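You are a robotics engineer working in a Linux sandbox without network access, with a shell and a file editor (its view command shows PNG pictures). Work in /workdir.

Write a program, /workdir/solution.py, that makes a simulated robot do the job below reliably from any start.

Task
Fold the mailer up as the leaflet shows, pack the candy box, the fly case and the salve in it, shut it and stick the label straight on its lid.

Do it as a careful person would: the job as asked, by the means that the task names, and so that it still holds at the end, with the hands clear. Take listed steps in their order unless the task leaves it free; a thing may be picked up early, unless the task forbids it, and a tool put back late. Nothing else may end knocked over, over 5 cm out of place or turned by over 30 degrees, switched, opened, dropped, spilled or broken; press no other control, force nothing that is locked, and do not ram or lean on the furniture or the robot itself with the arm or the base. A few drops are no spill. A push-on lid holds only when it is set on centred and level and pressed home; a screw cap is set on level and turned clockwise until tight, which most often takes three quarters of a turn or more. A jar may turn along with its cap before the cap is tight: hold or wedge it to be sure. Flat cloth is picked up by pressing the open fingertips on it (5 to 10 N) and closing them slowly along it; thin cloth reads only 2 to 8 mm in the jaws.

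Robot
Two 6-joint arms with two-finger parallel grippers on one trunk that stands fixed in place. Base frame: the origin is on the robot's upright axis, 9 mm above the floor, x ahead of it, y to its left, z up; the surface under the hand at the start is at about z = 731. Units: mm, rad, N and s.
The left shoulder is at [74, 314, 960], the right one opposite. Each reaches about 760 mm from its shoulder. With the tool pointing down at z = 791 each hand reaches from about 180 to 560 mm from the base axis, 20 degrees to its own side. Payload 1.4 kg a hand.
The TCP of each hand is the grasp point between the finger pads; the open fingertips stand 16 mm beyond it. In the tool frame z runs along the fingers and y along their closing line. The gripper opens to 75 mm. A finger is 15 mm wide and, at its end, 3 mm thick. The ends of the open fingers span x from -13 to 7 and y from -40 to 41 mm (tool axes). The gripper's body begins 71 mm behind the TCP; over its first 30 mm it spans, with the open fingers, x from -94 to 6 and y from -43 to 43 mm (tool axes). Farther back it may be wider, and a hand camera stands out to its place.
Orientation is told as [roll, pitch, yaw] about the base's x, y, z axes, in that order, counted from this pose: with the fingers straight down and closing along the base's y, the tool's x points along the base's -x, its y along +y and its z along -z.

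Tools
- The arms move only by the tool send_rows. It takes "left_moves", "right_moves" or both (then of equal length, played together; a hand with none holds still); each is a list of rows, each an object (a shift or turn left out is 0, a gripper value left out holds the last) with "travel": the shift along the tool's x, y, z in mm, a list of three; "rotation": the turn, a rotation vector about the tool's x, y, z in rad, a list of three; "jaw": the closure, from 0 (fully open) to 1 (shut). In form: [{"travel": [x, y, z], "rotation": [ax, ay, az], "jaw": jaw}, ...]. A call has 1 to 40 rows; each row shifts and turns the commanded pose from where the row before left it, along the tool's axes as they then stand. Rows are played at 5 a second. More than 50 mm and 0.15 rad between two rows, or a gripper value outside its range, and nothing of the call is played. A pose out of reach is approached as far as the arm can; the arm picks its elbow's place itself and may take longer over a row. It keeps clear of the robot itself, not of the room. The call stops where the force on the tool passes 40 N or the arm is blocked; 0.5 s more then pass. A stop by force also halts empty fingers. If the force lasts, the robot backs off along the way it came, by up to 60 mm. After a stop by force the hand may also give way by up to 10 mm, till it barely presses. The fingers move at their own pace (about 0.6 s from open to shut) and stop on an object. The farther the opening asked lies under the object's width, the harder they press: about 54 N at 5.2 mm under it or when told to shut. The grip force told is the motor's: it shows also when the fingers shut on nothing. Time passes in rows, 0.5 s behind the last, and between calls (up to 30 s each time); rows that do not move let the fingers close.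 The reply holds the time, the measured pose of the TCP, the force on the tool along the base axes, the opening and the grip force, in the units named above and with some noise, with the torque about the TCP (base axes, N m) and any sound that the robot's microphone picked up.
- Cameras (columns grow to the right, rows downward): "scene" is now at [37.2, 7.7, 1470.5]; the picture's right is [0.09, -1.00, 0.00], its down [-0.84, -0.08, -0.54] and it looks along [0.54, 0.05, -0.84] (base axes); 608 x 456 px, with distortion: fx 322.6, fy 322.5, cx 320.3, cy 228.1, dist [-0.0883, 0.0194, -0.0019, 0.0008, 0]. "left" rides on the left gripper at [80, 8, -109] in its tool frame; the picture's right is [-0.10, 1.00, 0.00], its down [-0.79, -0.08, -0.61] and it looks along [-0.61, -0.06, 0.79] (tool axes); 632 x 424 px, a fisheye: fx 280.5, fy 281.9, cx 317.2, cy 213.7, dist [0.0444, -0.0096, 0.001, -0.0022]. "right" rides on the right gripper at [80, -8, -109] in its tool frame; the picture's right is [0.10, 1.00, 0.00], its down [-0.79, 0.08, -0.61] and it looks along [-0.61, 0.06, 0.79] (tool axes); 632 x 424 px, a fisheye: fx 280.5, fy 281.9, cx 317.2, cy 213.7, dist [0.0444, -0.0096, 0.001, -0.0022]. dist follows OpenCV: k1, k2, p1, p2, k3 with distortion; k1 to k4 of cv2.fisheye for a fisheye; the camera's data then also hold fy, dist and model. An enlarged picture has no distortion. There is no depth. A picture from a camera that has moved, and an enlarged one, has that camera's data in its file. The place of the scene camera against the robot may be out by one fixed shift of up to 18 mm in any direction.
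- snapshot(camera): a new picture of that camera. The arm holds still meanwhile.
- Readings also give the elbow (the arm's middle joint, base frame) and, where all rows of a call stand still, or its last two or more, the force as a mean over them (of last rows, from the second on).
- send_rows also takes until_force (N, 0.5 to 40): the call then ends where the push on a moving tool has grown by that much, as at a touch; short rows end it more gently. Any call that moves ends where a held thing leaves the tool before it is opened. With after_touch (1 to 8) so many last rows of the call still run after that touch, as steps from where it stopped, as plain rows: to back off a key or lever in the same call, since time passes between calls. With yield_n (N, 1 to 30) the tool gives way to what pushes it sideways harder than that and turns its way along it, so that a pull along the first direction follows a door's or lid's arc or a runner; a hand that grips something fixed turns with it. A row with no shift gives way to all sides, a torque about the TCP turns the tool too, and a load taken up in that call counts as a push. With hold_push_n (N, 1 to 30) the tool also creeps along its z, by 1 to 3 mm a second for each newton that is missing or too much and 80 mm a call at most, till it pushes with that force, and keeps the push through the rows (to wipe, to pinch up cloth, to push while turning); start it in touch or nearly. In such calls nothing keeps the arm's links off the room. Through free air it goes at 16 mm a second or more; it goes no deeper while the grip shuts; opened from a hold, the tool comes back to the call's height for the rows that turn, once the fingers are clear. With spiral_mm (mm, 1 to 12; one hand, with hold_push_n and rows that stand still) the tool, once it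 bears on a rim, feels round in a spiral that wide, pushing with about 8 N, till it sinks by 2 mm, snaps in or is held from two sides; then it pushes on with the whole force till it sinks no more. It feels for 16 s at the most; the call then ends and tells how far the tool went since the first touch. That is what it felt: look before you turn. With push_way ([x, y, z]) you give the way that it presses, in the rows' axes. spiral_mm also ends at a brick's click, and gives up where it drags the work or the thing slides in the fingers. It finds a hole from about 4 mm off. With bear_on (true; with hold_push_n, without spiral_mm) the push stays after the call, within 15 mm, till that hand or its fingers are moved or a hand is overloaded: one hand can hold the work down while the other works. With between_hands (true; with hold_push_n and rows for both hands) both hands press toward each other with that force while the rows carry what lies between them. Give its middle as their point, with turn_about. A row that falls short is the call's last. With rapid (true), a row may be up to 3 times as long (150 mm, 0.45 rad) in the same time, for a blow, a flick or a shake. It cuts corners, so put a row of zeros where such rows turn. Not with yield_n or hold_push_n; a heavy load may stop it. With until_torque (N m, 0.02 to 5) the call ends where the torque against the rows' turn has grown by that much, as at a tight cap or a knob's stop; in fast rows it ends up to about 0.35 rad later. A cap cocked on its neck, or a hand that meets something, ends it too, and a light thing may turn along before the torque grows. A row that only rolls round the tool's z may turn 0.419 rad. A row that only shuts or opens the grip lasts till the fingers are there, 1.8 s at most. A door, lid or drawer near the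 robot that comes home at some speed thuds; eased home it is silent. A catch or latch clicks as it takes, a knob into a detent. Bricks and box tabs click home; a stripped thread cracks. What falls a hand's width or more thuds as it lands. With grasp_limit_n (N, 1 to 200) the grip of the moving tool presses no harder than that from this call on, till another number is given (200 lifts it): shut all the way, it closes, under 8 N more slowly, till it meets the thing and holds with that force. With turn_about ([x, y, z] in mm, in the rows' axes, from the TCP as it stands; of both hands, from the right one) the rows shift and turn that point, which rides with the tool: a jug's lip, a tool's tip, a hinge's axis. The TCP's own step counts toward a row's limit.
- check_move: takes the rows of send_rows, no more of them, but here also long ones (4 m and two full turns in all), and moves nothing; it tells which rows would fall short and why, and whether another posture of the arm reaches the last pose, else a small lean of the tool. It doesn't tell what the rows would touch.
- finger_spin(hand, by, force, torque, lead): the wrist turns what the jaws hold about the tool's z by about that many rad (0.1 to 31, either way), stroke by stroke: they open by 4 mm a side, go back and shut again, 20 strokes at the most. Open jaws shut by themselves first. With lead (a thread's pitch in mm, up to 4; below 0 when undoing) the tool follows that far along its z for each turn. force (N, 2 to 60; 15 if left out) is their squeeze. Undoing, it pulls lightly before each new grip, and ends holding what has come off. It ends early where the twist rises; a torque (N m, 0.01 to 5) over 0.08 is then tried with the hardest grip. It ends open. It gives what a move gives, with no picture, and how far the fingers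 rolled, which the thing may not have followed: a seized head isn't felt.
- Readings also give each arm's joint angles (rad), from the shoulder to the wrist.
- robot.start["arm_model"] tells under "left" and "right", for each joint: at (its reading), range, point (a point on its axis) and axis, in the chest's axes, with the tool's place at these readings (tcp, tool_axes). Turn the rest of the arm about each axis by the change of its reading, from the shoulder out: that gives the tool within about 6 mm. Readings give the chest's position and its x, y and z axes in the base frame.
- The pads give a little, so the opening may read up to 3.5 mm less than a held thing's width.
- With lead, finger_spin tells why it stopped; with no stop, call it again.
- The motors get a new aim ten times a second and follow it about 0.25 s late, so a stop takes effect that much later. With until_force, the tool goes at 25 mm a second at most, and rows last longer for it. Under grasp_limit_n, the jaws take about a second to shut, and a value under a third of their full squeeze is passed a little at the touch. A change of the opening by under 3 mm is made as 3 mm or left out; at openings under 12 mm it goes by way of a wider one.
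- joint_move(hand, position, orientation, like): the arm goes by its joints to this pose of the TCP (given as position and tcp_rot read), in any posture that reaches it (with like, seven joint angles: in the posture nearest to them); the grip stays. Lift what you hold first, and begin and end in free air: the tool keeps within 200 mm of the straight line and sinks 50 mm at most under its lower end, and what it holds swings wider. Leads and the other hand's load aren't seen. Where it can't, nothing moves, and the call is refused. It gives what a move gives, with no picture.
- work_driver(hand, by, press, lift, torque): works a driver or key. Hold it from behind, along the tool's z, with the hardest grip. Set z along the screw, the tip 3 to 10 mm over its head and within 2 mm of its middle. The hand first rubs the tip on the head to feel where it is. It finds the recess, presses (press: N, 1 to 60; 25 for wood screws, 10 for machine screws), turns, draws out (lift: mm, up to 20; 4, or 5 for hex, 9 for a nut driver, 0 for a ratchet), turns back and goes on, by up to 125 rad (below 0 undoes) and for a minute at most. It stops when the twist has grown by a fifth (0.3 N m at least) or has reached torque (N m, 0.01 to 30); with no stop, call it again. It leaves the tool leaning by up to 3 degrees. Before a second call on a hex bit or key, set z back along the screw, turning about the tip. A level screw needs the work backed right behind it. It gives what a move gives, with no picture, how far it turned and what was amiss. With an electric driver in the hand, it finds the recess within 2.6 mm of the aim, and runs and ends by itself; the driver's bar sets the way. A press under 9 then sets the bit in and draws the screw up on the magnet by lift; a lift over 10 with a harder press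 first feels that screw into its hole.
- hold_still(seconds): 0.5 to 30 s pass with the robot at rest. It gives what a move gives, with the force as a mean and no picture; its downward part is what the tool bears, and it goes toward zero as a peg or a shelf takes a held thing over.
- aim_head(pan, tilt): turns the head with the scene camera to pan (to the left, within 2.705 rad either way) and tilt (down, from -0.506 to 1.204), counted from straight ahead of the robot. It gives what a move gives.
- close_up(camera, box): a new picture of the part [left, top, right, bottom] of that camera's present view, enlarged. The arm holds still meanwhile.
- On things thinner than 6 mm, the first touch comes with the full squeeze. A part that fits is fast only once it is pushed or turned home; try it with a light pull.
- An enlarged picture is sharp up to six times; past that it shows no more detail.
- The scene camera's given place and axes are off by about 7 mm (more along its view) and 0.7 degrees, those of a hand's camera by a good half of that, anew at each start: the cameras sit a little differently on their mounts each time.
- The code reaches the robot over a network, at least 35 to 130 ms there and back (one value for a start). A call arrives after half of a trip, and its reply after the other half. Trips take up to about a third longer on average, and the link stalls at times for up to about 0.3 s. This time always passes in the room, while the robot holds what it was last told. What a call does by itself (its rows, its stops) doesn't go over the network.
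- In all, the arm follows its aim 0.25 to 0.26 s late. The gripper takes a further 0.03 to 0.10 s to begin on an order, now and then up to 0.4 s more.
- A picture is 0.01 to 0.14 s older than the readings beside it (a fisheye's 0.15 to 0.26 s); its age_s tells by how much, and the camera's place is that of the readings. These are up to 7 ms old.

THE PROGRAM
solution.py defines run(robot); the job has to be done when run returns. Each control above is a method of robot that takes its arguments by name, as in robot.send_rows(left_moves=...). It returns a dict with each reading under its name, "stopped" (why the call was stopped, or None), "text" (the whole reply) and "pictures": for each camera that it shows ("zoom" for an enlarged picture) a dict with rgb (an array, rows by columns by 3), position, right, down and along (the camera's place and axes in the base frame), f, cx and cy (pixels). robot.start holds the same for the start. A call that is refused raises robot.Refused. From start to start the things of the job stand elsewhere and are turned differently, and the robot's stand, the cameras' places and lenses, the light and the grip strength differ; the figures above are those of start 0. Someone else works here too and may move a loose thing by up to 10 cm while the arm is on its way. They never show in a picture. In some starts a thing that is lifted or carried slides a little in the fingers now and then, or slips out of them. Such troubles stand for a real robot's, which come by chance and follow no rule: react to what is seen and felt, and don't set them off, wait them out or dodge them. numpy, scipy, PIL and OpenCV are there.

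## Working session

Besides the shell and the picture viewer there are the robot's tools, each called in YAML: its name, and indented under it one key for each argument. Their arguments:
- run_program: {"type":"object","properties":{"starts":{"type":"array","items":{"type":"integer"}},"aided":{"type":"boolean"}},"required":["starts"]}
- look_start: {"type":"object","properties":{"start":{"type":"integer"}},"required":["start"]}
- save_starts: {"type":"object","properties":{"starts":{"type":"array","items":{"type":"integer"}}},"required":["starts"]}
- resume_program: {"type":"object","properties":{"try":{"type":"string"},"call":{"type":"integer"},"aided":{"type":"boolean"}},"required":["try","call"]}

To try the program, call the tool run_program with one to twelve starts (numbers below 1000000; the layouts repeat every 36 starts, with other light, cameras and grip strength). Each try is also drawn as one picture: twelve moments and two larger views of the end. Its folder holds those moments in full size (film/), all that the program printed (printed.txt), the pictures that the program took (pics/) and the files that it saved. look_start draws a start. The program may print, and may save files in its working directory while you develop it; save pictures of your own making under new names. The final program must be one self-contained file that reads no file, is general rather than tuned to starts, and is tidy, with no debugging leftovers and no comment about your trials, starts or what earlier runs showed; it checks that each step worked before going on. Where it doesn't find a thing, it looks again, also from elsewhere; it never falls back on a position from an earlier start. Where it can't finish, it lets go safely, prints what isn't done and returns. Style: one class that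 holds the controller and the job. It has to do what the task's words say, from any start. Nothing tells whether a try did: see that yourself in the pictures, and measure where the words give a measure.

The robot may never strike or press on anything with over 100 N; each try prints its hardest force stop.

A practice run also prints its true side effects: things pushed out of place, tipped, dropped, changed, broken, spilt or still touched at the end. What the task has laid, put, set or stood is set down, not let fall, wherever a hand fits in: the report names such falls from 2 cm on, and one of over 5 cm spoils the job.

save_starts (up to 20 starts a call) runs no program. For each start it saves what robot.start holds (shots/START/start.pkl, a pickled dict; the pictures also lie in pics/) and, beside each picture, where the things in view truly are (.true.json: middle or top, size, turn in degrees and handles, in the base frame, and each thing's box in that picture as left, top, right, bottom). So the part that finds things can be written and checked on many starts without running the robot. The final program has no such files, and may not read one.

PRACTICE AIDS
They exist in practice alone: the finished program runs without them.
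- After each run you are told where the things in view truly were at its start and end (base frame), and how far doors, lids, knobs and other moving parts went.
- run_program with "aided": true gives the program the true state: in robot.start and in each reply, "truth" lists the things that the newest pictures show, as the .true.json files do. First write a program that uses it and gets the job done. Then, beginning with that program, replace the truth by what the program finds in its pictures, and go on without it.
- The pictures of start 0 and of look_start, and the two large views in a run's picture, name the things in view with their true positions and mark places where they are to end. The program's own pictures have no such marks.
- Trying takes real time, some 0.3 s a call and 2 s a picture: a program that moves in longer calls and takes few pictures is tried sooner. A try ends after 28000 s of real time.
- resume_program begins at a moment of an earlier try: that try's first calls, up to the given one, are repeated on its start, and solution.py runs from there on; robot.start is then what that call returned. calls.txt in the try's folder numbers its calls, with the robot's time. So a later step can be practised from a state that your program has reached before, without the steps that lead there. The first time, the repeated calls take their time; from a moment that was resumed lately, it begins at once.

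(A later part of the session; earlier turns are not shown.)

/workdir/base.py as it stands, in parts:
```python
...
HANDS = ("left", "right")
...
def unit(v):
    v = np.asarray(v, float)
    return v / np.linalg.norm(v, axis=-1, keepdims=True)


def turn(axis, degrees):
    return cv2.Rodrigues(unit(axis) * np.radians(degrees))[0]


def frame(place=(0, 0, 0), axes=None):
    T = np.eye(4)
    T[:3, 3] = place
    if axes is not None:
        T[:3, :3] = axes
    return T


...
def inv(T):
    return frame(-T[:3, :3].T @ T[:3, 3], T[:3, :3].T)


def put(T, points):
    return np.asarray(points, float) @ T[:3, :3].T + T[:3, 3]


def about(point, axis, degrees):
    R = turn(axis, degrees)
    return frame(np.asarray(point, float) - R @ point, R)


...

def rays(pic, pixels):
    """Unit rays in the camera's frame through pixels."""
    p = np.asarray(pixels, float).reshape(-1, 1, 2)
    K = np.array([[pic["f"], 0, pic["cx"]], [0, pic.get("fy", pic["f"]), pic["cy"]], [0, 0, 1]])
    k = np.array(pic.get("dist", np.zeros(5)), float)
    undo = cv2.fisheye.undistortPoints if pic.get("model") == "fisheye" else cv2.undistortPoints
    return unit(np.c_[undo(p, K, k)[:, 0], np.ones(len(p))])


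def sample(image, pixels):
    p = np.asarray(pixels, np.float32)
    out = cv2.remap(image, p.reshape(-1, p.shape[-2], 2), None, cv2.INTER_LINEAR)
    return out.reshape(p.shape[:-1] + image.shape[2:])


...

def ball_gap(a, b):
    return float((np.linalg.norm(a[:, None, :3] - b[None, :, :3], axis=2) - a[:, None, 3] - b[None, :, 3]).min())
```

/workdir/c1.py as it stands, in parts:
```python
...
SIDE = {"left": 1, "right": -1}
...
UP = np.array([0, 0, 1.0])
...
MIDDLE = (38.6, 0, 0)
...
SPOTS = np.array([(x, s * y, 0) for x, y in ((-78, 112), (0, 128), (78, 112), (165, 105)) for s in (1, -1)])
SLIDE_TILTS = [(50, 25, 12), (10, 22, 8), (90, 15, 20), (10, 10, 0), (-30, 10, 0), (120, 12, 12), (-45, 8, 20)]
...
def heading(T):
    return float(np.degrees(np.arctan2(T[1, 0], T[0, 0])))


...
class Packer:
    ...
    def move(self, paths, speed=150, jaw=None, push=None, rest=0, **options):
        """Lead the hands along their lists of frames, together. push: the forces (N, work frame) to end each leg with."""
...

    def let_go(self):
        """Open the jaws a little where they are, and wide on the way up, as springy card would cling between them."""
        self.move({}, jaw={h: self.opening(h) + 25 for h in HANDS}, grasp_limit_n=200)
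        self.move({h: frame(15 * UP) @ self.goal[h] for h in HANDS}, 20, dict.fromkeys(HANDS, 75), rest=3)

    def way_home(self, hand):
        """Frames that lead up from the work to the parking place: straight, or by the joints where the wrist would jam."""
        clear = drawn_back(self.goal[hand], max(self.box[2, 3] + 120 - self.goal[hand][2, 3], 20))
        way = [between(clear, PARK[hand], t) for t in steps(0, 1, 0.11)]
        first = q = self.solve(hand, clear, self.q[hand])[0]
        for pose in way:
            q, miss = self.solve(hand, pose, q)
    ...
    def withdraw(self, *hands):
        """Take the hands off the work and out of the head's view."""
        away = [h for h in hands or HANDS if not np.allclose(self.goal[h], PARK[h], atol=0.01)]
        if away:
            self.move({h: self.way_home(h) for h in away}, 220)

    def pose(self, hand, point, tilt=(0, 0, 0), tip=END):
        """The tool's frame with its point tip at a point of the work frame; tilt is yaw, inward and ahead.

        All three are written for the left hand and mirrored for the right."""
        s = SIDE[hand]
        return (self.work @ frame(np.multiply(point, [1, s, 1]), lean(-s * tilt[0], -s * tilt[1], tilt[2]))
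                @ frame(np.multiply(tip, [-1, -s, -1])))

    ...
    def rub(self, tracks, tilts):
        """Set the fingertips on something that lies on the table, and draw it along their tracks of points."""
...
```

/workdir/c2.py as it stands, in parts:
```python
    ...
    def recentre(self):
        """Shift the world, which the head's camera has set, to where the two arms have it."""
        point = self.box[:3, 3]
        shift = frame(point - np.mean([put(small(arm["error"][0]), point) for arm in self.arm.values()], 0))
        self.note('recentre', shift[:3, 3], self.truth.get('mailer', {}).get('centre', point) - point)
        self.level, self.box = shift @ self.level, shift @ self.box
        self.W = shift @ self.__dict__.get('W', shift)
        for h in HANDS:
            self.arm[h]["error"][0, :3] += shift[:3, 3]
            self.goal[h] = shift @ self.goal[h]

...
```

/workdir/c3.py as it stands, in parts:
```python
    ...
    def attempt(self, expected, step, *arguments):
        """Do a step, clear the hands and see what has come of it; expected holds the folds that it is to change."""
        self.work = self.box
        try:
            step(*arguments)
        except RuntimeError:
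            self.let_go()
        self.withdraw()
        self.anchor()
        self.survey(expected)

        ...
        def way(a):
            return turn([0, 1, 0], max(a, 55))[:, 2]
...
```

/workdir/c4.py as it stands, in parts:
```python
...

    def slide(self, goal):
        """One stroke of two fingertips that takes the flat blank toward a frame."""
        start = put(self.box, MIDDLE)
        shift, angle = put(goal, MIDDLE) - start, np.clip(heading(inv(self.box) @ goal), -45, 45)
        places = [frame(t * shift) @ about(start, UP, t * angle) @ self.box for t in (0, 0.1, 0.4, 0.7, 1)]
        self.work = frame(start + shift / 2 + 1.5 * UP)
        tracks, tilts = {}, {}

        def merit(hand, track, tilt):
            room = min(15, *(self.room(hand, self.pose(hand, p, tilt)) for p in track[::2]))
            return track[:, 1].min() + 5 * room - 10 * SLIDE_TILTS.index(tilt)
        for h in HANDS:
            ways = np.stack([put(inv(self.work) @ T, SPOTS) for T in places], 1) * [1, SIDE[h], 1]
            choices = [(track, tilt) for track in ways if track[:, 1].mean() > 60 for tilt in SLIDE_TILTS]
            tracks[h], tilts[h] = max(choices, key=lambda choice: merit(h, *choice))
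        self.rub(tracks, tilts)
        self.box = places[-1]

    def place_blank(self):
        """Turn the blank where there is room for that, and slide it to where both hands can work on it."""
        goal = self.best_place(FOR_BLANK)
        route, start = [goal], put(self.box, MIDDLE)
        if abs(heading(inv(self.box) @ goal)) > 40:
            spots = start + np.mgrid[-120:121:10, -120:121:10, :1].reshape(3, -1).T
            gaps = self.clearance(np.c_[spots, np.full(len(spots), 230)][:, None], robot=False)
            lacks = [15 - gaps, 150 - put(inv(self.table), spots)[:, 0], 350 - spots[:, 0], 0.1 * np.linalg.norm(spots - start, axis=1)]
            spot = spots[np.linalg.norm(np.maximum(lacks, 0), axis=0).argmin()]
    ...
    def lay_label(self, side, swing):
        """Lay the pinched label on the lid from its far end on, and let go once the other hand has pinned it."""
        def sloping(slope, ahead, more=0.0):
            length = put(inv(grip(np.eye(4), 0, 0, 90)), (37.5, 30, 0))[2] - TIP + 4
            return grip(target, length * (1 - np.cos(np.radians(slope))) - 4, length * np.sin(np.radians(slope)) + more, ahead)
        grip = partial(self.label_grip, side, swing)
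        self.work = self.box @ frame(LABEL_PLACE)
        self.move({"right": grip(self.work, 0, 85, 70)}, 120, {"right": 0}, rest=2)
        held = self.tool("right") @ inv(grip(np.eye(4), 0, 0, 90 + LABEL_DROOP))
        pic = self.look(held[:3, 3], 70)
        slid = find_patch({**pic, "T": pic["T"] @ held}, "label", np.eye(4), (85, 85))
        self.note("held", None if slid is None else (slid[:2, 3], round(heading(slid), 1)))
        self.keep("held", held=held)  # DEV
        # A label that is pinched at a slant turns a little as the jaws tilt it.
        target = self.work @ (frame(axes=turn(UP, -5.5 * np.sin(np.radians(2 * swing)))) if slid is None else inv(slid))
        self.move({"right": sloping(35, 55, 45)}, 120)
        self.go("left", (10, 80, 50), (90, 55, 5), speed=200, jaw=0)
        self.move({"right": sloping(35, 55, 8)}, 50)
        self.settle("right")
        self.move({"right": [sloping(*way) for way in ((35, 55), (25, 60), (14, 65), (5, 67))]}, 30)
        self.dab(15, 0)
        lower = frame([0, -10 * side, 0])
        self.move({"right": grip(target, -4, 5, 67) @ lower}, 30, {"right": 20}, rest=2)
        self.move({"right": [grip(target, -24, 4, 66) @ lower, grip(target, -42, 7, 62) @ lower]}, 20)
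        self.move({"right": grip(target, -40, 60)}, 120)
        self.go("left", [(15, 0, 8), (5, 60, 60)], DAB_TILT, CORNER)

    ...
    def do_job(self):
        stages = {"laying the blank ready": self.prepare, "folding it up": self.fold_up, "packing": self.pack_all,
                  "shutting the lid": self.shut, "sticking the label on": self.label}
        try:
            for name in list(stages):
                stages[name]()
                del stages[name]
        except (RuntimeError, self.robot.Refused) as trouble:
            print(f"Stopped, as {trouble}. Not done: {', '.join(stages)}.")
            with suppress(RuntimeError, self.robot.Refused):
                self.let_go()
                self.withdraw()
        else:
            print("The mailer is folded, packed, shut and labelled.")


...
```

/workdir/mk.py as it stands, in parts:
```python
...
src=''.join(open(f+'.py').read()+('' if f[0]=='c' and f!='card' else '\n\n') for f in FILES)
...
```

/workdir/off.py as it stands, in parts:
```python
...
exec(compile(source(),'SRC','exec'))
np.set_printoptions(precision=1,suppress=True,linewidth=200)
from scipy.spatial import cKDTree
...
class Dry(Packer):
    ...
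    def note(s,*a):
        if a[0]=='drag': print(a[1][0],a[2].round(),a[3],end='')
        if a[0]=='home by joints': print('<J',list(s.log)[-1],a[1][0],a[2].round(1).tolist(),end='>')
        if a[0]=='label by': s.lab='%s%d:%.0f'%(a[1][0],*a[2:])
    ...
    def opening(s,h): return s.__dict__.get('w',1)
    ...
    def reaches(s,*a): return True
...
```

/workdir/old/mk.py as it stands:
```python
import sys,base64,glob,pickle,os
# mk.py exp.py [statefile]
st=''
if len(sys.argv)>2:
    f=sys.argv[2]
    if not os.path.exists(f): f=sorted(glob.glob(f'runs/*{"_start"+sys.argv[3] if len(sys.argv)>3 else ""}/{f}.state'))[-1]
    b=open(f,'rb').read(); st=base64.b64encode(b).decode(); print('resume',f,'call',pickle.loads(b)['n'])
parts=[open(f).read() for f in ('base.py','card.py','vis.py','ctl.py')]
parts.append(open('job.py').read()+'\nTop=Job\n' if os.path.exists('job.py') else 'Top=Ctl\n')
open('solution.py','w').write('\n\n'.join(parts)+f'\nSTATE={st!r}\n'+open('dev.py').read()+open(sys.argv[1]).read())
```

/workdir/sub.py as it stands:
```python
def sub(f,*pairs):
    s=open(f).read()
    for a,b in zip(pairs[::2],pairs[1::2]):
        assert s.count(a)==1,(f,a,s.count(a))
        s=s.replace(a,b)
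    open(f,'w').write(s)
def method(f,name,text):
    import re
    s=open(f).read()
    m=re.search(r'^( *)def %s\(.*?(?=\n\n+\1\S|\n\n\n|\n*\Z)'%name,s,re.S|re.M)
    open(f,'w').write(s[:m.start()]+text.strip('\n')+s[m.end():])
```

```bash
cd /workdir && mkdir -p old/v94 && cp base.py card.py vis.py track.py things.py c1.py c2.py c3.py c4.py dev.py old/v94/ && cat sub.py mk.py && cat card.py vis.py track.py
```

```text
def sub(f,*pairs):
    s=open(f).read()
    for a,b in zip(pairs[::2],pairs[1::2]):
        assert s.count(a)==1,(f,a,s.count(a))
        s=s.replace(a,b)
    open(f,'w').write(s)
def method(f,name,text):
    import re
    s=open(f).read()
    m=re.search(r'^( *)def %s\(.*?(?=\n\n+\1\S|\n\n\n|\n*\Z)'%name,s,re.S|re.M)
    open(f,'w').write(s[:m.start()]+text.strip('\n')+s[m.end():])
import sys,base64,glob,pickle,os,zlib
# mk.py [exp.py] [run call] | mk.py final
FILES='base card vis track things c1 c2 c3 c4'.split()
src=''.join(open(f+'.py').read()+('' if f[0]=='c' and f!='card' else '\n\n') for f in FILES)
st=[]
if sys.argv[1:]==['final']: open('solution.py','w').write(src); sys.exit()
for r,c in zip(sys.argv[2::2],sys.argv[3::2]):
    f=glob.glob('runs/%s/%03d_*.state'%(r,int(c)))[0]
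    st+=[base64.b64encode(zlib.compress(open(f,'rb').read())).decode()]; print('resume',f)
open('solution.py','w').write(src+open('dev.py').read()+(open(sys.argv[1]).read() if len(sys.argv)>1 else '')+f'\nSTATE={st!r}\n')
compile(open('solution.py').read(),'s','exec')
def across(x, angle):
    """The fold about a crease that runs across the mailer at x."""
    return about([x, 0, 0], [0, -np.sign(x), 0], angle)


def alongside(y, angle):
    """The fold about a crease that runs along the mailer at y."""
    return about([0, y, 0], [np.sign(y), 0, 0], angle)


def both_halves(half):
    return half + [(x, -y) for x, y in half[::-1] if y]


# The blank's panels in its own frame (x toward the lid, y to the left): parent, fold, crease and outline.
PANELS = {
    "base": (None, None, 0, both_halves([(-51.5, 93.3), (51.5, 93.3)])),
    "front": ("base", across, -51.5, both_halves([(-98.5, 0), (-100.5, 6.5), (-104.5, 10), (-109, 11.3), (-109, 90), (-51.5, 90)])),
    "back": ("base", across, 51.5, both_halves([(51.5, 90), (109.6, 90)])),
    "lid": ("back", across, 109.6, both_halves([(109.6, 82.2), (209.1, 82.2)])),
    "tuck": ("lid", across, 209.1, both_halves([(209.1, 76.7), (241, 76.7), (248.5, 75.2), (255, 71), (259.3, 64.5), (260.8, 56.7)])),
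}
for side, s in (("left", 1), ("right", -1)):
    for name, parent, crease, outline in [
            ("front ear", "front", 90, [(-107, 90), (-105.5, 113), (-91.5, 136.5), (-58.5, 136.5), (-55, 133), (-55, 90)]),
            ("back ear", "back", 90, [(55, 90), (55, 133), (58.5, 136.5), (91.5, 136.5), (105.5, 113), (107, 90)]),
            ("wing", "lid", 82.2, [(111.5, 82.2), (116, 94.5), (124, 106), (133, 115), (146, 125), (156, 130), (185.5, 130), (202, 82.2)]),
            ("outer", "base", 93.3, [(-52.5, 93.3), (-52.5, 151.3), (52.5, 151.3), (52.5, 93.3)]),
            ("top", side + " outer", 151.3, [(-48.5, 151.3), (-48.5, 158.2), (48.5, 158.2), (48.5, 151.3)]),
            ("inner", side + " top", 158.2, [(-48.5, 158.2), (-45, 213.5), (45, 213.5), (48.5, 158.2)])]:
        PANELS[side + " " + name] = (parent, alongside, s * crease, [(x, s * y) for x, y in outline[::s]])


def panel_frames(folds):
    """Where the folds (degrees by panel) have taken each panel from its place in the flat blank."""
    frames = {}
    for name, (parent, fold, crease, _) in PANELS.items():
        frames[name] = frames[parent] @ fold(crease, folds.get(name, 0.0)) if parent else np.eye(4)
    return frames
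HALF_OUTLINE = [(-98.5, 0), (-100.5, 6.5), (-104.5, 10), (-109, 11.3), (-109, 90), (-107, 92), (-105.5, 113),
                (-91.5, 136.5), (-58.5, 136.5), (-55, 133), (-52.5, 135), (-52.5, 151.3), (-48.5, 152), (-45, 213.5),
                (45, 213.5), (48.5, 152), (52.5, 151.3), (52.5, 135), (55, 133), (58.5, 136.5), (91.5, 136.5),
                (105.5, 113), (107, 92), (111.5, 82.2), (116, 94.5), (124, 106), (133, 115), (146, 125), (156, 130),
                (185.5, 130), (202, 82.2), (209.1, 82.2), (209.5, 76.7), (241, 76.7), (248.5, 75.2), (255, 71),
                (259.3, 64.5), (260.8, 56.7)]
OUTLINE = np.array(HALF_OUTLINE + [(x, -y) for x, y in HALF_OUTLINE[:0:-1]], float)


def along_edges(polygon, spacing=5.0):
    """Points on the longer edges of a clockwise polygon, with their outward normals."""
    points, normals = [], []
    for a, b in zip(polygon, np.roll(polygon, -1, 0)):
        length = np.linalg.norm(b - a)
        n = int((length - 2) / spacing)
        for t in (np.arange(n) + 1) / (n + 1):
            points.append([*(a + t * (b - a)), 0])
            normals.append([(a[1] - b[1]) / length, (b[0] - a[0]) / length, 0])
    return np.array(points), np.array(normals)


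def greenness(pic):
    if "green" not in pic:
        rgb = cv2.GaussianBlur(pic["rgb"].astype(np.float32), (0, 0), 0.7)
        pic["green"] = (rgb[..., 1] - rgb[..., 0]) / (rgb[..., 1] + rgb[..., 0] + 20)
    return pic["green"]


def find_edges(pic, T, points, normals, reach):
    """Where green gives way to wood near the projected points: pixels, normals, which were found."""
    P = put(T, points)
    p = project(pic, P)
    t = unit(project(pic, put(T, points + np.cross(normals, [0, 0, 1]))) - p + 1e-9)
    n = np.c_[t[:, 1], -t[:, 0]]
    n *= np.sign(np.sum(n * (project(pic, put(T, points + normals)) - p), 1))[:, None]
    s = np.arange(-reach - 3, reach + 3.1, 0.5)
    g = sample(greenness(pic), p[:, None] + s[:, None] * n[:, None])
    inside, outside = g[:, :-12], g[:, 12:]
    score = (g[:, 4:-8] - g[:, 8:-4]) * (inside > 0.06) * (outside < -0.025)
    k = np.argmax(score * (1 - 0.3 * np.abs(s[6:-6]) / reach), 1)
    i = np.arange(len(p))
    window = g[i[:, None], k[:, None] + np.arange(13)]
    share = (window - window[:, -1:]) / np.maximum(window[:, :1] - window[:, -1:], 1e-3)
    offset = s[k] + 0.5 * (np.clip(share, 0, 1).sum(1) - 0.5)
    return p + offset[:, None] * n, n, (score[i, k] > 0.05) & (unit(P)[:, 2] > 0.45)


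def fit_outline(pic, T, reaches=(25, 15, 8, 4, 3)):
    """The flat blank's frame in the camera's, from a guess T; also how many edge points agree."""
    points, normals = along_edges(OUTLINE)
    points[:, 2] = np.where(np.sum((inv(T)[:3, 3] - points) * normals, 1) > 0, 0.0, 1.5)
    x = np.zeros(6)
    for reach in reaches:
        q, n, ok = find_edges(pic, small(x) @ T, points, normals, reach)

        def miss(x):
            d = np.sum((project(pic, put(small(x) @ T, points[ok])) - q[ok]) * n[ok], 1)
            return np.r_[d, x[:3] / 15, x[3:] / 0.08]
        fit = least_squares(miss, x, loss="cauchy", f_scale=reach / 4, x_scale=[1, 1, 1, .005, .005, .005])
        x = fit.x
    return small(x) @ T, int(np.sum(np.abs(fit.fun[:-6]) < 1)), int(ok.sum())


def match_outline(pic, T, yaws, span):
    """A rough frame of the flat blank in the plane z = 0 of the frame T, as the camera has it."""
    cell = 5.0
    ticks = np.arange(-span - 300, span + 301, cell)
    x, y = np.meshgrid(ticks, ticks)
    P = put(T, np.dstack([x, y, 0 * x]))
    g = sample(greenness(pic), project(pic, P)) * (unit(P)[..., 2] > 0.5)
    seen = (g > 0.08).astype(np.float32) - (g < -0.04)
    best = (-np.inf, None)
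    for yaw in yaws:
        R = turn([0, 0, 1], yaw)
        shape = np.zeros((121, 121), np.float32)
        cv2.fillPoly(shape, [np.round(OUTLINE @ R[:2, :2].T / cell + 60).astype(np.int32)], 1)
        shape = 2 * shape - cv2.dilate(shape, np.ones((13, 13)))
        _, score, _, (i, j) = cv2.minMaxLoc(cv2.matchTemplate(seen, shape, cv2.TM_CCORR))
        if score > best[0]:
            best = (score, frame([i * cell - span, j * cell - span, 0], R))
    return T @ best[1]


def find_fingertips(pics, guesses):
    """The pixels of the two open fingertips: the top ends of what looks alike in all of a hand's pictures."""
    greens = np.array([greenness(pic) for pic in pics])
    tint = greens.std(0) + np.abs(greens - np.median(greens[:, 360:400, 280:360], (1, 2), keepdims=True)).mean(0)
    du, dv = np.meshgrid(np.arange(-30, 30, 0.25), np.arange(-25, 45, 0.25))
    tips = []
    for u, v in project(pics[0], guesses):
        patch = sample(tint, np.dstack([u + du, v + dv]))
        dark = patch < (np.percentile(patch[-60:], 15) + np.median(patch[:100, 80:160])) / 2
        _, labels, stats, _ = cv2.connectedComponentsWithStats(dark.astype(np.uint8))
        finger = labels == 1 + np.argmax(stats[1:, 4])
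        top = dv[finger].min()
        tips.append([u + du[finger & (dv < top + 2.5)].mean(), v + top])
    return np.array(tips)
NAMES = list(PANELS)
PARENTS = [NAMES.index(p[0]) if p[0] else -1 for p in PANELS.values()]
TWISTS = [(p[1](p[2], 90) - p[1](p[2], -90)) / 2 if p[0] else (about([0, 0, 0], [0, 0, 1], 90) - about([0, 0, 0], [0, 0, 1], -90)) / 2
          for p in PANELS.values()]


def chart_blank():
    """A map of the panels in mm cells, and points on their outlines: place, outward normal, panel, panel beyond."""
    chart, rims = np.full((600, 600), -1, np.int8), []
    for k, panel in enumerate(PANELS.values()):
        cv2.fillPoly(chart, [np.round(np.add(panel[3], 299.5)).astype(np.int32)], k)
    for k, panel in enumerate(PANELS.values()):
        for point, normal in zip(*along_edges(np.array(panel[3], float), 6)):
            beyond = chart[tuple((point + 2 * normal + 300).astype(int)[1::-1])]
            joined = beyond >= 0 and (PARENTS[beyond] == k or PARENTS[k] == beyond)
            rims.append((point, normal, k, beyond if joined else -1))
    return chart, *map(np.array, zip(*rims))


CHART, RIM, RIM_NORMAL, RIM_PANEL, RIM_BEYOND = chart_blank()
CARRIES = np.eye(len(NAMES), dtype=bool)
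for k, parent in reversed(list(enumerate(PARENTS))[1:]):
    CARRIES[parent] |= CARRIES[k]


def shape_frames(shapes):
    """The panels' frames for rows of (heading, the folds in the order of NAMES, x, y)."""
    angles = np.radians(shapes)[:, :, None, None]
    frames = np.empty((len(shapes), len(NAMES), 4, 4))
    for k, (parent, K) in enumerate(zip(PARENTS, TWISTS)):
        frames[:, k] = np.eye(4) + np.sin(angles[:, k]) * K + (1 - np.cos(angles[:, k])) * (K @ K)
        if k:
            frames[:, k] = frames[:, parent] @ frames[:, k]
        else:
            frames[:, 0, :2, 3] = shapes[:, -2:]
    return frames


def rim_pixels(pic, T, shapes, which, hide=True):
    """Where the camera sees these rim points of each shape: pixels, outward normals, and which are in sight."""
    F = (T @ shape_frames(shapes)).astype(np.float32)
    eyes = -np.einsum("nkji,nkj->nki", F[..., :3, :3], F[..., :3, 3])
    faces = np.sign(eyes[..., 2])
    panel, beyond = RIM_PANEL[which], RIM_BEYOND[which]
    own, face = F[:, panel, :3], faces[:, panel, None]
    P = np.einsum("npij,pj->npi", own[..., :3], RIM[which]) + own[..., 3]
    out = face * np.cross(unit(P), np.einsum("npij,pj->npi", own[..., :3], np.cross([0, 0, 1], RIM_NORMAL[which])))
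    P = (P + 1.5 * np.where(beyond[:, None] < 0, face * own[..., 2], unit(out))).astype(np.float32)
    bent = np.abs(shapes[:, np.maximum(panel, beyond)]) > 45
    seen = np.linalg.norm(out, axis=2) * np.where(beyond < 0, 1, np.where(faces[:, beyond] != faces[:, panel], 0.5, 0.3 * bent))
    for k in range(len(NAMES) * hide):
        ray = P @ F[:, k, :3, :3]
        share = -eyes[:, k, None, 2] / (ray[..., 2] + 1e-6)
        cell = np.clip(eyes[:, k, None, :2] + share[..., None] * ray[..., :2] + 300, 0, 599).astype(int)
        seen *= (CHART[cell[..., 1], cell[..., 0]] != k) | (share > 0.999) | (panel == k) | (beyond == k)
    return project(pic, P), unit(out[..., :2]), seen


def silhouettes(pic, T, shapes, size):
    """The masks, of this smaller size, that these shapes fill in the picture."""
    masks = np.zeros((len(shapes), *size), np.uint8)
    for F, panel in zip((T @ shape_frames(shapes)).swapaxes(0, 1), PANELS.values()):
        corners = project(pic, np.einsum("nij,pj->npi", F[:, :3, :2], panel[3]) + F[:, None, :3, 3])
        for mask, polygon in zip(masks, (corners + 0.5) * size[0] / len(pic["rgb"]) - 0.5):
            cv2.fillPoly(mask, [np.round(8 * polygon).astype(np.int32)], 1, shift=3)
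    return masks


def edge_maps(pic):
    """For 16 outward directions, how much each pixel looks like the end of a green face."""
    def slopes(image):
        image = cv2.GaussianBlur(image, (0, 0), 0.9)
        return cv2.cartToPolar(*[cv2.Sobel(image, -1, *d) / 8 for d in ((1, 0), (0, 1))])
    green = np.clip((greenness(pic) + 0.03) / 0.17, 0, 1)
    fall, rise = slopes(green)
    shade, lighter = slopes(np.log(pic["rgb"][..., 1] + np.float32(15)))
    shade = 0.6 * cv2.erode(green, np.ones((3, 3))) * shade**2 / (shade**2 + 0.04**2)
    return np.array([3 * fall * np.maximum(-np.cos(rise - way), 0)**6 + shade * np.cos(lighter - way)**6
                     for way in np.arange(16, dtype=np.float32) * np.float32(np.pi / 8)])


def look_up(maps, pixels, normals):
    ways = np.round(np.arctan2(normals[..., 1], normals[..., 0]) * 8 / np.pi).astype(int) % 16
    u, v = np.moveaxis(np.clip(pixels + 0.5, 0, [maps.shape[2] - 1, maps.shape[1] - 1]).astype(int), -1, 0)
    return maps[ways, v, u]


def fit_shape(pic, T, guess, spreads, shift=40, swing=12):
    """The mailer's shape that suits the picture best, each fold within its spread of the guess.

    Gives the score of its edges and its silhouette, the shape, and the share of its edges that were found."""
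    scale = pic["f"] / T[2, 3]
    green = cv2.resize(np.clip(greenness(pic) / 0.04, -1, 1), None, fx=0.5 / scale, fy=0.5 / scale, interpolation=cv2.INTER_AREA)
    sharp = edge_maps(pic)
    width = 1 + 2 * round(1.5 * scale)
    bare = cv2.erode((greenness(pic) < -0.05).astype(np.float32), np.ones((2 * width + 1, 2 * width + 1)))
    soft = np.array([cv2.blur(cv2.dilate(m, np.ones((width, width))) - 0.2 - 0.5 * bare, (width, width)) for m in sharp])
    soft[:, [0, -1]] = soft[:, :, [0, -1]] = 0
    everything = np.ones(len(RIM), bool)
    shape = guess.copy()

    def place(which, shift, swing):
        shapes = np.tile(shape, (2 * (swing // 2) + 1, 1))
        shapes[:, 0] += np.linspace(-swing, swing, len(shapes))
        moves = np.array(list(product(np.arange(-shift, shift + 1, max(shift / 65, 2.5)), repeat=2)))
        best = []
        for turned in shapes:
            three = np.tile(turned, (3, 1))
            three[1:, -2:] += np.eye(2)
            p, n, seen = rim_pixels(pic, T, three, which)
            shown = seen[0] > 0
            fits = look_up(soft, p[0, shown] + np.tensordot(moves, (p[1:] - p[0])[:, shown], 1), n[0, shown]) @ seen[0, shown]
            turned[-2:] += moves[fits.argmax()]
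            best.append(fits.max())
        return shapes[np.argmax(best)]

    def scores(shapes, which):
        p, n, seen = rim_pixels(pic, T, shapes, which)
        return (look_up(soft, p, n) * seen).sum(1) + np.tensordot(silhouettes(pic, T, shapes, green.shape), green) / 30

    def swivel(k, which):
        reach = np.ptp(RIM[which], axis=0)[int(PANELS[NAMES[k]][1] is alongside)] + 20
        angles = np.arange(max(guess[k] - spreads[k], -25), min(guess[k] + spreads[k], 165), 170 / reach)
        shapes = np.tile(shape, (len(angles) + 1, 1))
        shapes[1:, k] = angles
        return shapes[np.argmax(scores(shapes, which) - 2 * np.abs(shapes[:, k] - guess[k]) / spreads[k])]

    def refine(which, reach):
        p, n, seen = (a[0] for a in rim_pixels(pic, T, shape[None], everything))
        offsets = np.arange(-reach * scale, reach * scale + 0.1, 0.5)
        profile = cv2.blur(look_up(sharp, p[:, None] + offsets[:, None] * n[:, None], n[:, None]), (3, 1))
        peak = np.argmax(profile * (1 - 0.4 * (offsets / offsets[0])**2), 1)
        weight = np.minimum(profile[np.arange(len(p)), peak], 0.7)
        found = (seen > 0) & (weight > 0.2)
        target = p[found] + offsets[peak[found], None] * n[found]
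        moved = rim_pixels(pic, T, np.vstack([shape, shape + 0.05 * np.eye(len(shape))]), found, hide=False)[0]
        miss = np.sum((moved - target) * n[found], 2) / scale
        J = np.clip((miss[1:] - miss[0]) / 0.05, -6, 6)
        w = (seen * weight)[found] / (1 + (3 * miss[0] / reach)**2)
        prior = np.r_[0, (3 / spreads[1:])**2, 0, 0]
        step = np.linalg.solve(J * w @ J.T + np.diag(prior + 0.02), prior * (guess - shape) - J * w @ miss[0])
        return shape + step, seen @ found, seen.sum()

    unsure = spreads > 30
    known = ~CARRIES[unsure].any(0)
    shape = place(known[RIM_PANEL], shift, swing)
    for k in np.flatnonzero(spreads > 5):
        unsure[k] = False
        known = ~CARRIES[unsure].any(0)
        shape = swivel(k, (CARRIES[k] & known)[RIM_PANEL])
    shape = refine(everything, 4)[0]
    shape = place(everything, 10, 2)
    for k in np.flatnonzero(spreads > 5):
        shape = swivel(k, CARRIES[k][RIM_PANEL])
    for reach in (4, 3, 2, 2):
        shape, found, seen = refine(everything, reach)
    return scores(shape[None], everything)[0], shape, found / seen
```

```bash
cd /workdir && cat > /tmp/p.py <<'E'
from sub import *
method('c4.py','slide','''
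    def slide(self, goal):
        """One stroke of two fingertips that takes the flat blank toward a frame."""
        def merit(hand, track, tilt):
            room = min(15, *(self.room(hand, self.pose(hand, p, tilt)) for p in track[::2]))
            return track[:, 1].min() + 5 * room - 10 * SLIDE_TILTS.index(tilt)

        def feasible(hand, track, tilt):
            """To push, the soft arm is aimed below the track and ahead on it."""
            aims = np.vstack([track[0], track[1:] + 25 * unit(np.diff(track, axis=0) + 1e-6)]) - 12 * UP
            return self.reaches(hand, [self.pose(hand, p, tilt) for p in (track[0] + 110 * UP, *aims)])
        start = put(self.box, MIDDLE)
        shift, angle = put(goal, MIDDLE) - start, np.clip(heading(inv(self.box) @ goal), -45, 45)
        places = [frame(t * shift) @ about(start, UP, t * angle) @ self.box for t in (0, 0.1, 0.4, 0.7, 1)]
        self.work = frame(start + shift / 2 + 1.5 * UP)
        tracks, tilts = {}, {}
        for h in HANDS:
            ways = np.stack([put(inv(self.work) @ T, SPOTS) for T in places], 1) * [1, SIDE[h], 1]
            rated = [(merit(h, way, tilt), way, tilt) for way in ways if way[:, 1].mean() > 60 for tilt in SLIDE_TILTS]
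            rated.sort(key=lambda choice: -choice[0])
            good = [choice[1:] for choice in rated if choice[0] > rated[0][0] - 80]
            tracks[h], tilts[h] = next((choice for choice in good if feasible(h, *choice)), good[0])
            self.note('stroke', h, [c[1] is tracks[h] and c[2] == tilts[h] for c in rated].index(True), len(good), tilts[h])
        self.rub(tracks, tilts)
        self.box = places[-1]
''')
method('c1.py','let_go','''
    def let_go(self):
        """Break off: open the jaws a little where they are, and wide on the way up, as springy card would cling to them."""
        for _ in range(3):
            with suppress(RuntimeError):
                self.move({}, jaw={h: self.opening(h) + 25 for h in HANDS}, grasp_limit_n=200)
                self.move({h: frame(15 * UP) @ self.goal[h] for h in HANDS}, 20, dict.fromkeys(HANDS, 75), rest=3)
                self.withdraw()
                return
        raise RuntimeError("the hands do not come clear")
''')
sub('c3.py','''            step(*arguments)
        except RuntimeError:
            self.let_go()
        self.withdraw()
''','''            step(*arguments)
            self.withdraw()
        except RuntimeError:
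            self.let_go()
''')
sub('c4.py','''                self.let_go()
                self.withdraw()
''','''                self.let_go()
''','''        # A label that is pinched at a slant turns a little as the jaws tilt it.
        target = self.work @ (frame(axes=turn(UP, -5.5 * np.sin(np.radians(2 * swing)))) if slid is None else inv(slid))
''','''        # A label that is pinched at a slant turns a little, both as the jaws tilt it and as it is laid down.
        slid = frame(axes=turn(UP, 5.5 * np.sin(np.radians(2 * swing)))) if slid is None else slid
        target = self.work @ frame(axes=turn(UP, -swing / 30)) @ inv(slid)
''')
sub('c2.py',"self.__dict__.get('W', shift)\n","self.__dict__.get('W', shift)  # DEV\n")
sub('base.py','''

def ball_gap(a, b):
    return float((np.linalg.norm(a[:, None, :3] - b[None, :, :3], axis=2) - a[:, None, 3] - b[None, :, 3]).min())
''','')
s=open('card.py').read(); i=s.index('\n\ndef panel_frames'); pf=s[i:]; open('card.py','w').write(s[:i])
s=open('base.py').read(); i=s.index('def rays('); k=s.index('def sample('); rays=s[i:k]; open('base.py','w').write(s[:i]+s[k:])
sub('off.py','np.set_printoptions','''def ball_gap(a, b): return float((np.linalg.norm(a[:, None, :3] - b[None, :, :3], axis=2) - a[:, None, 3] - b[None, :, 3]).min())'''+pf+rays+'np.set_printoptions')
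sub('mk.py',"open('solution.py','w').write(src); sys.exit()","open('solution.py','w').write(''.join(l for l in src.splitlines(True) if 'self.note(' not in l and '# DEV' not in l)); sys.exit()")
E
PYTHONPATH=. python3 /tmp/p.py; grep -n 'rays(' base.py card.py vis.py track.py things.py c?.py; python3 mk.py final; wc solution.py; awk 'length>125' solution.py | wc -l;  awk 'length>120' solution.py | wc -l; python3 all.py 22 20
```

```text
 1768 12333 94020 solution.py
34
60
22 (428,16,6|18)(428,16,6|5)(428,16,6|8)(428,16,6|8)c [479. 310.] [-60   0](428,16,6|8)(428,16,6|8)(428,16,6|8)f [453. 425.] [-40   0](428,16,6|8)(428,16,6|2)(428,16,6|8)(420,72,8|6) dragc dragf None crease_wall-:o-4 crease_wall1:o-11 nudge_wallsl:o-1 packc:o-49 packs:o-49 packf:o-34 fold_tuck:o-9 1074s
20 c [382. 320.] [-60 160](420,48,6|34)(428,104,8|10)(428,104,8|10)(428,104,8|10)(428,104,8|10)s [212. 439.] [80 60](428,104,8|10)(428,104,8|10)(428,-8,10|6)(428,64,8|4)(420,120,2|13) dragc drags None slide:o4 crease_wall-:m6,o2 fold_earl1:o4 nudge_wallsl:o-9 packc:o-49 packs:o-49 packf:o-34 fold_tuck:m6,o-22 shut_lid:m8 1112s
```

```bash
cd /workdir && python3 mk.py
```

```text
(no output)
```

run_program:
  starts: [94,128,77,120,90,96,100,68,74,80,46,98]
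  aided: true

```text
start 94: the program ran to its end; ended at 1476 s after 928 calls; force stops 0; side effects: none; picture: runs/095_start94/film.png
truly, at the start (base frame, mm): mailer middle [411.0, 75.0, 736.0], turned 114.0 degrees; candy box middle [479.0, 310.0, 743.0], turned 88.0 degrees; mailer inside top [408.0, 73.0, 737.0], turned 114.0 degrees; fly case middle [453.0, 425.0, 743.0], turned -22.0 degrees; salve middle [304.0, 334.0, 743.0], turned 101.0 degrees; label middle [275.0, -318.0, 809.0], turned -79.0 degrees; mailer lid middle [265.0, 11.0, 736.0], turned to -0.0 degrees (shut 90.0, open 0.0); mailer left lid wing middle [306.0, -84.0, 736.0], turned to 0.0 degrees (shut 90.0, open 0.0); mailer tuck flap middle [196.0, -19.0, 736.0], turned to -0.0 degrees (shut 90.0, open 0.0); mailer back wall middle [337.0, 42.0, 736.0], turned to -0.0 degrees (shut 90.0, open 0.0); mailer left back ear middle [384.0, -60.0, 736.0], turned to 0.0 degrees (shut 90.0, open 0.0); mailer right lid wing middle [224.0, 105.0, 736.0], turned to 0.0 degrees (shut 90.0, open 0.0); mailer right back ear middle [294.0, 146.0, 736.0], turned to 0.0 degrees (shut 90.0, open 0.0); mailer left outer wall middle [461.0, -37.0, 736.0], turned to -0.0 degrees (shut 90.0, open 0.0); mailer left wall top middle [473.0, -67.0, 736.0], turned to -0.0 degrees (shut 90.0, open 0.0); mailer left inner wall middle [486.0, -96.0, 736.0], turned to -0.0 degrees (shut 90.0, open 0.0)
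truly, at the end (base frame, mm): mailer middle [427.0, 79.0, 736.0], turned -87.0 degrees; candy box middle [438.0, 57.0, 746.0], turned 94.0 degrees; mailer inside top [431.0, 79.0, 737.0], turned -87.0 degrees; fly case middle [431.0, 81.0, 763.0], turned -86.0 degrees; label middle [429.0, 57.0, 793.0], turned -86.0 degrees; label feeder middle [319.0, -309.0, 772.0], turned -79.0 degrees; mailer left wall top middle [422.0, 169.0, 794.0], turned to 83.4 degrees (shut 90.0, open 0.0); mailer left front ear middle [393.0, 168.0, 763.0], turned to 89.4 degrees (shut 90.0, open 0.0); mailer left outer wall middle [422.0, 172.0, 765.0], turned to 89.6 degrees (shut 90.0, open 0.0); mailer left inner wall middle [422.0, 165.0, 766.0], turned to 95.9 degrees (shut 90.0, open 0.0); mailer left lid wing middle [424.0, 159.0, 770.0], turned to 95.6 degrees (shut 90.0, open 0.0); mailer leaflet middle [623.0, 396.0, 867.0], turned -92.0 degrees; mailer front wall middle [375.0, 76.0, 764.0], turned to 89.3 degrees (shut 90.0, open 0.0); mailer tuck flap middle [378.0, 77.0, 763.0], turned to 88.1 degrees (shut 90.0, open 0.0); mailer lid middle [427.0, 79.0, 791.0], turned to 91.5 degrees (shut 90.0, open 0.0)
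truly, parts that move: mailer lid turns from 90 (shut) to 0 (open) degrees: -0 at the start, -4.2 to 91.5 on the way, 91.5 at the end; mailer left lid wing turns from 90 (shut) to 0 (open) degrees: 0 at the start, -0.8 to 162.5 on the way, 95.6 at the end; mailer tuck flap turns from 90 (shut) to 0 (open) degrees: -0 at the start, -0.2 to 114.5 on the way, 88.1 at the end; mailer back wall turns from 90 (shut) to 0 (open) degrees: -0 at the start, -0.1 to 149.9 on the way, 91.2 at the end; mailer left back ear turns from 90 (shut) to 0 (open) degrees: 0 at the start, -16.4 to 151.9 on the way, 89.5 at the end; mailer right lid wing turns from 90 (shut) to 0 (open) degrees: 0 at the start, -13 to 163.7 on the way, 96 at the end; mailer right back ear turns from 90 (shut) to 0 (open) degrees: 0 at the start, -34.7 to 169.8 on the way, 89.5 at the end; mailer left outer wall turns from 90 (shut) to 0 (open) degrees: -0 at the start, -1.1 to 90.5 on the way, 89.6 at the end

start 128: the program ran to its end; ended at 1681 s after 1017 calls; force stops 1, the hardest at 40 N; side effects: none; picture: runs/095_start128/film.png
truly, at the start (base frame, mm): mailer middle [445.0, 122.0, 745.0], turned 171.0 degrees; candy box middle [382.0, 320.0, 752.0], turned 157.0 degrees; mailer inside top [444.0, 118.0, 747.0], turned 171.0 degrees; fly case middle [289.0, 389.0, 752.0], turned -84.0 degrees; salve middle [212.0, 439.0, 752.0], turned -88.0 degrees; label middle [371.0, -239.0, 819.0], turned -77.0 degrees; mailer right lid wing middle [319.0, -20.0, 745.0], turned to 0.0 degrees (shut 90.0, open 0.0); mailer right back ear middle [322.0, 61.0, 745.0], turned to 0.0 degrees (shut 90.0, open 0.0); mailer right wall top middle [291.0, 146.0, 745.0], turned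 to -0.0 degrees (shut 90.0, open 0.0); mailer right inner wall middle [260.0, 150.0, 745.0], turned to -0.0 degrees (shut 90.0, open 0.0); mailer right outer wall middle [323.0, 141.0, 745.0], turned to -0.0 degrees (shut 90.0, open 0.0); mailer lid middle [421.0, -35.0, 745.0], turned to -0.0 degrees (shut 90.0, open 0.0); mailer back wall middle [432.0, 42.0, 745.0], turned to -0.0 degrees (shut 90.0, open 0.0); mailer tuck flap middle [409.0, -110.0, 745.0], turned to -0.0 degrees (shut 90.0, open 0.0); mailer leaflet middle [544.0, 514.0, 876.0], turned -83.0 degrees; mailer right front ear middle [345.0, 217.0, 745.0], turned to -0.0 degrees (shut 90.0, open 0.0)
truly, at the end (base frame, mm): mailer middle [419.0, 111.0, 745.0], turned -95.0 degrees; fly case middle [421.0, 109.0, 772.0], turned -96.0 degrees; label middle [416.0, 88.0, 803.0], turned -93.0 degrees; label feeder middle [416.0, -229.0, 781.0], turned -77.0 degrees; mailer left wall top middle [427.0, 201.0, 804.0], turned to 79.5 degrees (shut 90.0, open 0.0); mailer left front ear middle [397.0, 203.0, 773.0], turned to 89.5 degrees (shut 90.0, open 0.0); mailer left outer wall middle [427.0, 204.0, 774.0], turned to 89.6 degrees (shut 90.0, open 0.0); mailer left inner wall middle [426.0, 197.0, 776.0], turned to 99.7 degrees (shut 90.0, open 0.0); mailer left lid wing middle [427.0, 191.0, 780.0], turned to 93.3 degrees (shut 90.0, open 0.0); mailer leaflet middle [565.0, 511.0, 876.0], turned -80.0 degrees; mailer front wall middle [367.0, 115.0, 774.0], turned to 89.3 degrees (shut 90.0, open 0.0); mailer tuck flap middle [370.0, 115.0, 773.0], turned to 88.0 degrees (shut 90.0, open 0.0); mailer lid middle [419.0, 111.0, 801.0], turned to 91.5 degrees (shut 90.0, open 0.0); mailer back wall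 middle [470.0, 106.0, 774.0], turned to 91.2 degrees (shut 90.0, open 0.0)
truly, parts that move: mailer right lid wing turns from 90 (shut) to 0 (open) degrees: 0 at the start, -13.7 to 162.1 on the way, 95.5 at the end; mailer right back ear turns from 90 (shut) to 0 (open) degrees: 0 at the start, -30.9 to 152.7 on the way, 89.5 at the end; mailer right wall top turns from 90 (shut) to 0 (open) degrees: -0 at the start, -0 to 94 on the way, 87.9 at the end; mailer right inner wall turns from 90 (shut) to 0 (open) degrees: -0 at the start, -0 to 125.8 on the way, 91.4 at the end; mailer right outer wall turns from 90 (shut) to 0 (open) degrees: -0 at the start, -0 to 90.5 on the way, 89.5 at the end; mailer lid turns from 90 (shut) to 0 (open) degrees: -0 at the start, -4.2 to 91.5 on the way, 91.5 at the end; mailer back wall turns from 90 (shut) to 0 (open) degrees: -0 at the start, -0.2 to 148.9 on the way, 91.2 at the end; mailer tuck flap turns from 90 (shut) to 0 (open) degrees: -0 at the start, -0.1 to 107 on the way, 88 at the end

start 77: the program ran to its end; ended at 1434 s after 866 calls; force stops 2, the hardest at 46 N; side effects: none; picture: runs/095_start77/film.png
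truly, at the start (base frame, mm): mailer middle [421.0, 7.0, 748.0], turned 82.0 degrees; candy box middle [473.0, 353.0, 755.0], turned 178.0 degrees; mailer inside top [417.0, 8.0, 749.0], turned 82.0 degrees; fly case middle [376.0, 476.0, 755.0], turned 159.0 degrees; salve middle [400.0, 273.0, 755.0], turned -21.0 degrees; label middle [475.0, -306.0, 821.0], turned -59.0 degrees; mailer right lid wing middle [276.0, 131.0, 748.0], turned to 0.0 degrees (shut 90.0, open 0.0); mailer right back ear middle [357.0, 129.0, 748.0], turned to 0.0 degrees (shut 90.0, open 0.0); label feeder middle [514.0, -282.0, 784.0], turned -59.0 degrees; mailer right inner wall middle [446.0, 192.0, 748.0], turned to -0.0 degrees (shut 90.0, open 0.0); mailer right wall top middle [442.0, 161.0, 748.0], turned to -0.0 degrees (shut 90.0, open 0.0); mailer left inner wall middle [395.0, -177.0, 748.0], turned to -0.0 degrees (shut 90.0, open 0.0); mailer right outer wall middle [437.0, 129.0, 748.0], turned to -0.0 degrees (shut 90.0, open 0.0); mailer left wall top middle [400.0, -146.0, 748.0], turned to -0.0 degrees (shut 90.0, open 0.0); mailer lid middle [263.0, 29.0, 748.0], turned to -0.0 degrees (shut 90.0, open 0.0); mailer back wall middle [341.0, 18.0, 748.0], turned to -0.0 degrees (shut 90.0, open 0.0)
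truly, at the end (base frame, mm): mailer middle [439.0, 48.0, 748.0], turned -90.0 degrees; candy box middle [451.0, 27.0, 758.0], turned 90.0 degrees; fly case middle [442.0, 50.0, 775.0], turned 90.0 degrees; label middle [439.0, 26.0, 805.0], turned -90.0 degrees; label feeder middle [514.0, -282.0, 784.0], turned -59.0 degrees; mailer left wall top middle [440.0, 138.0, 806.0], turned to 83.9 degrees (shut 90.0, open 0.0); mailer left front ear middle [410.0, 139.0, 776.0], turned to 89.4 degrees (shut 90.0, open 0.0); mailer left outer wall middle [440.0, 142.0, 777.0], turned to 89.5 degrees (shut 90.0, open 0.0); mailer left inner wall middle [440.0, 135.0, 778.0], turned to 95.3 degrees (shut 90.0, open 0.0); mailer left lid wing middle [441.0, 128.0, 782.0], turned to 95.2 degrees (shut 90.0, open 0.0); mailer front wall middle [387.0, 49.0, 776.0], turned to 89.3 degrees (shut 90.0, open 0.0); mailer tuck flap middle [390.0, 49.0, 776.0], turned to 88.0 degrees (shut 90.0, open 0.0)
truly, parts that move: mailer right lid wing turns from 90 (shut) to 0 (open) degrees: 0 at the start, -13.9 to 162.9 on the way, 95.7 at the end; mailer right back ear turns from 90 (shut) to 0 (open) degrees: 0 at the start, -37 to 155.4 on the way, 89.5 at the end; mailer right inner wall turns from 90 (shut) to 0 (open) degrees: -0 at the start, -0.6 to 125.9 on the way, 91.2 at the end; mailer right wall top turns from 90 (shut) to 0 (open) degrees: -0 at the start, -0 to 93.6 on the way, 88.1 at the end; mailer left inner wall turns from 90 (shut) to 0 (open) degrees: -0 at the start, -0.2 to 125.3 on the way, 95.3 at the end; mailer right outer wall turns from 90 (shut) to 0 (open) degrees: -0 at the start, -1.9 to 90.5 on the way, 89.5 at the end; mailer left wall top turns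 from 90 (shut) to 0 (open) degrees: -0 at the start, -0 to 94.1 on the way, 83.9 at the end; mailer lid turns from 90 (shut) to 0 (open) degrees: -0 at the start, -10.3 to 91.5 on the way, 91.5 at the end

start 120: the program ran to its end; ended at 1414 s after 822 calls; force stops 0; side effects: none; picture: runs/095_start120/film.png
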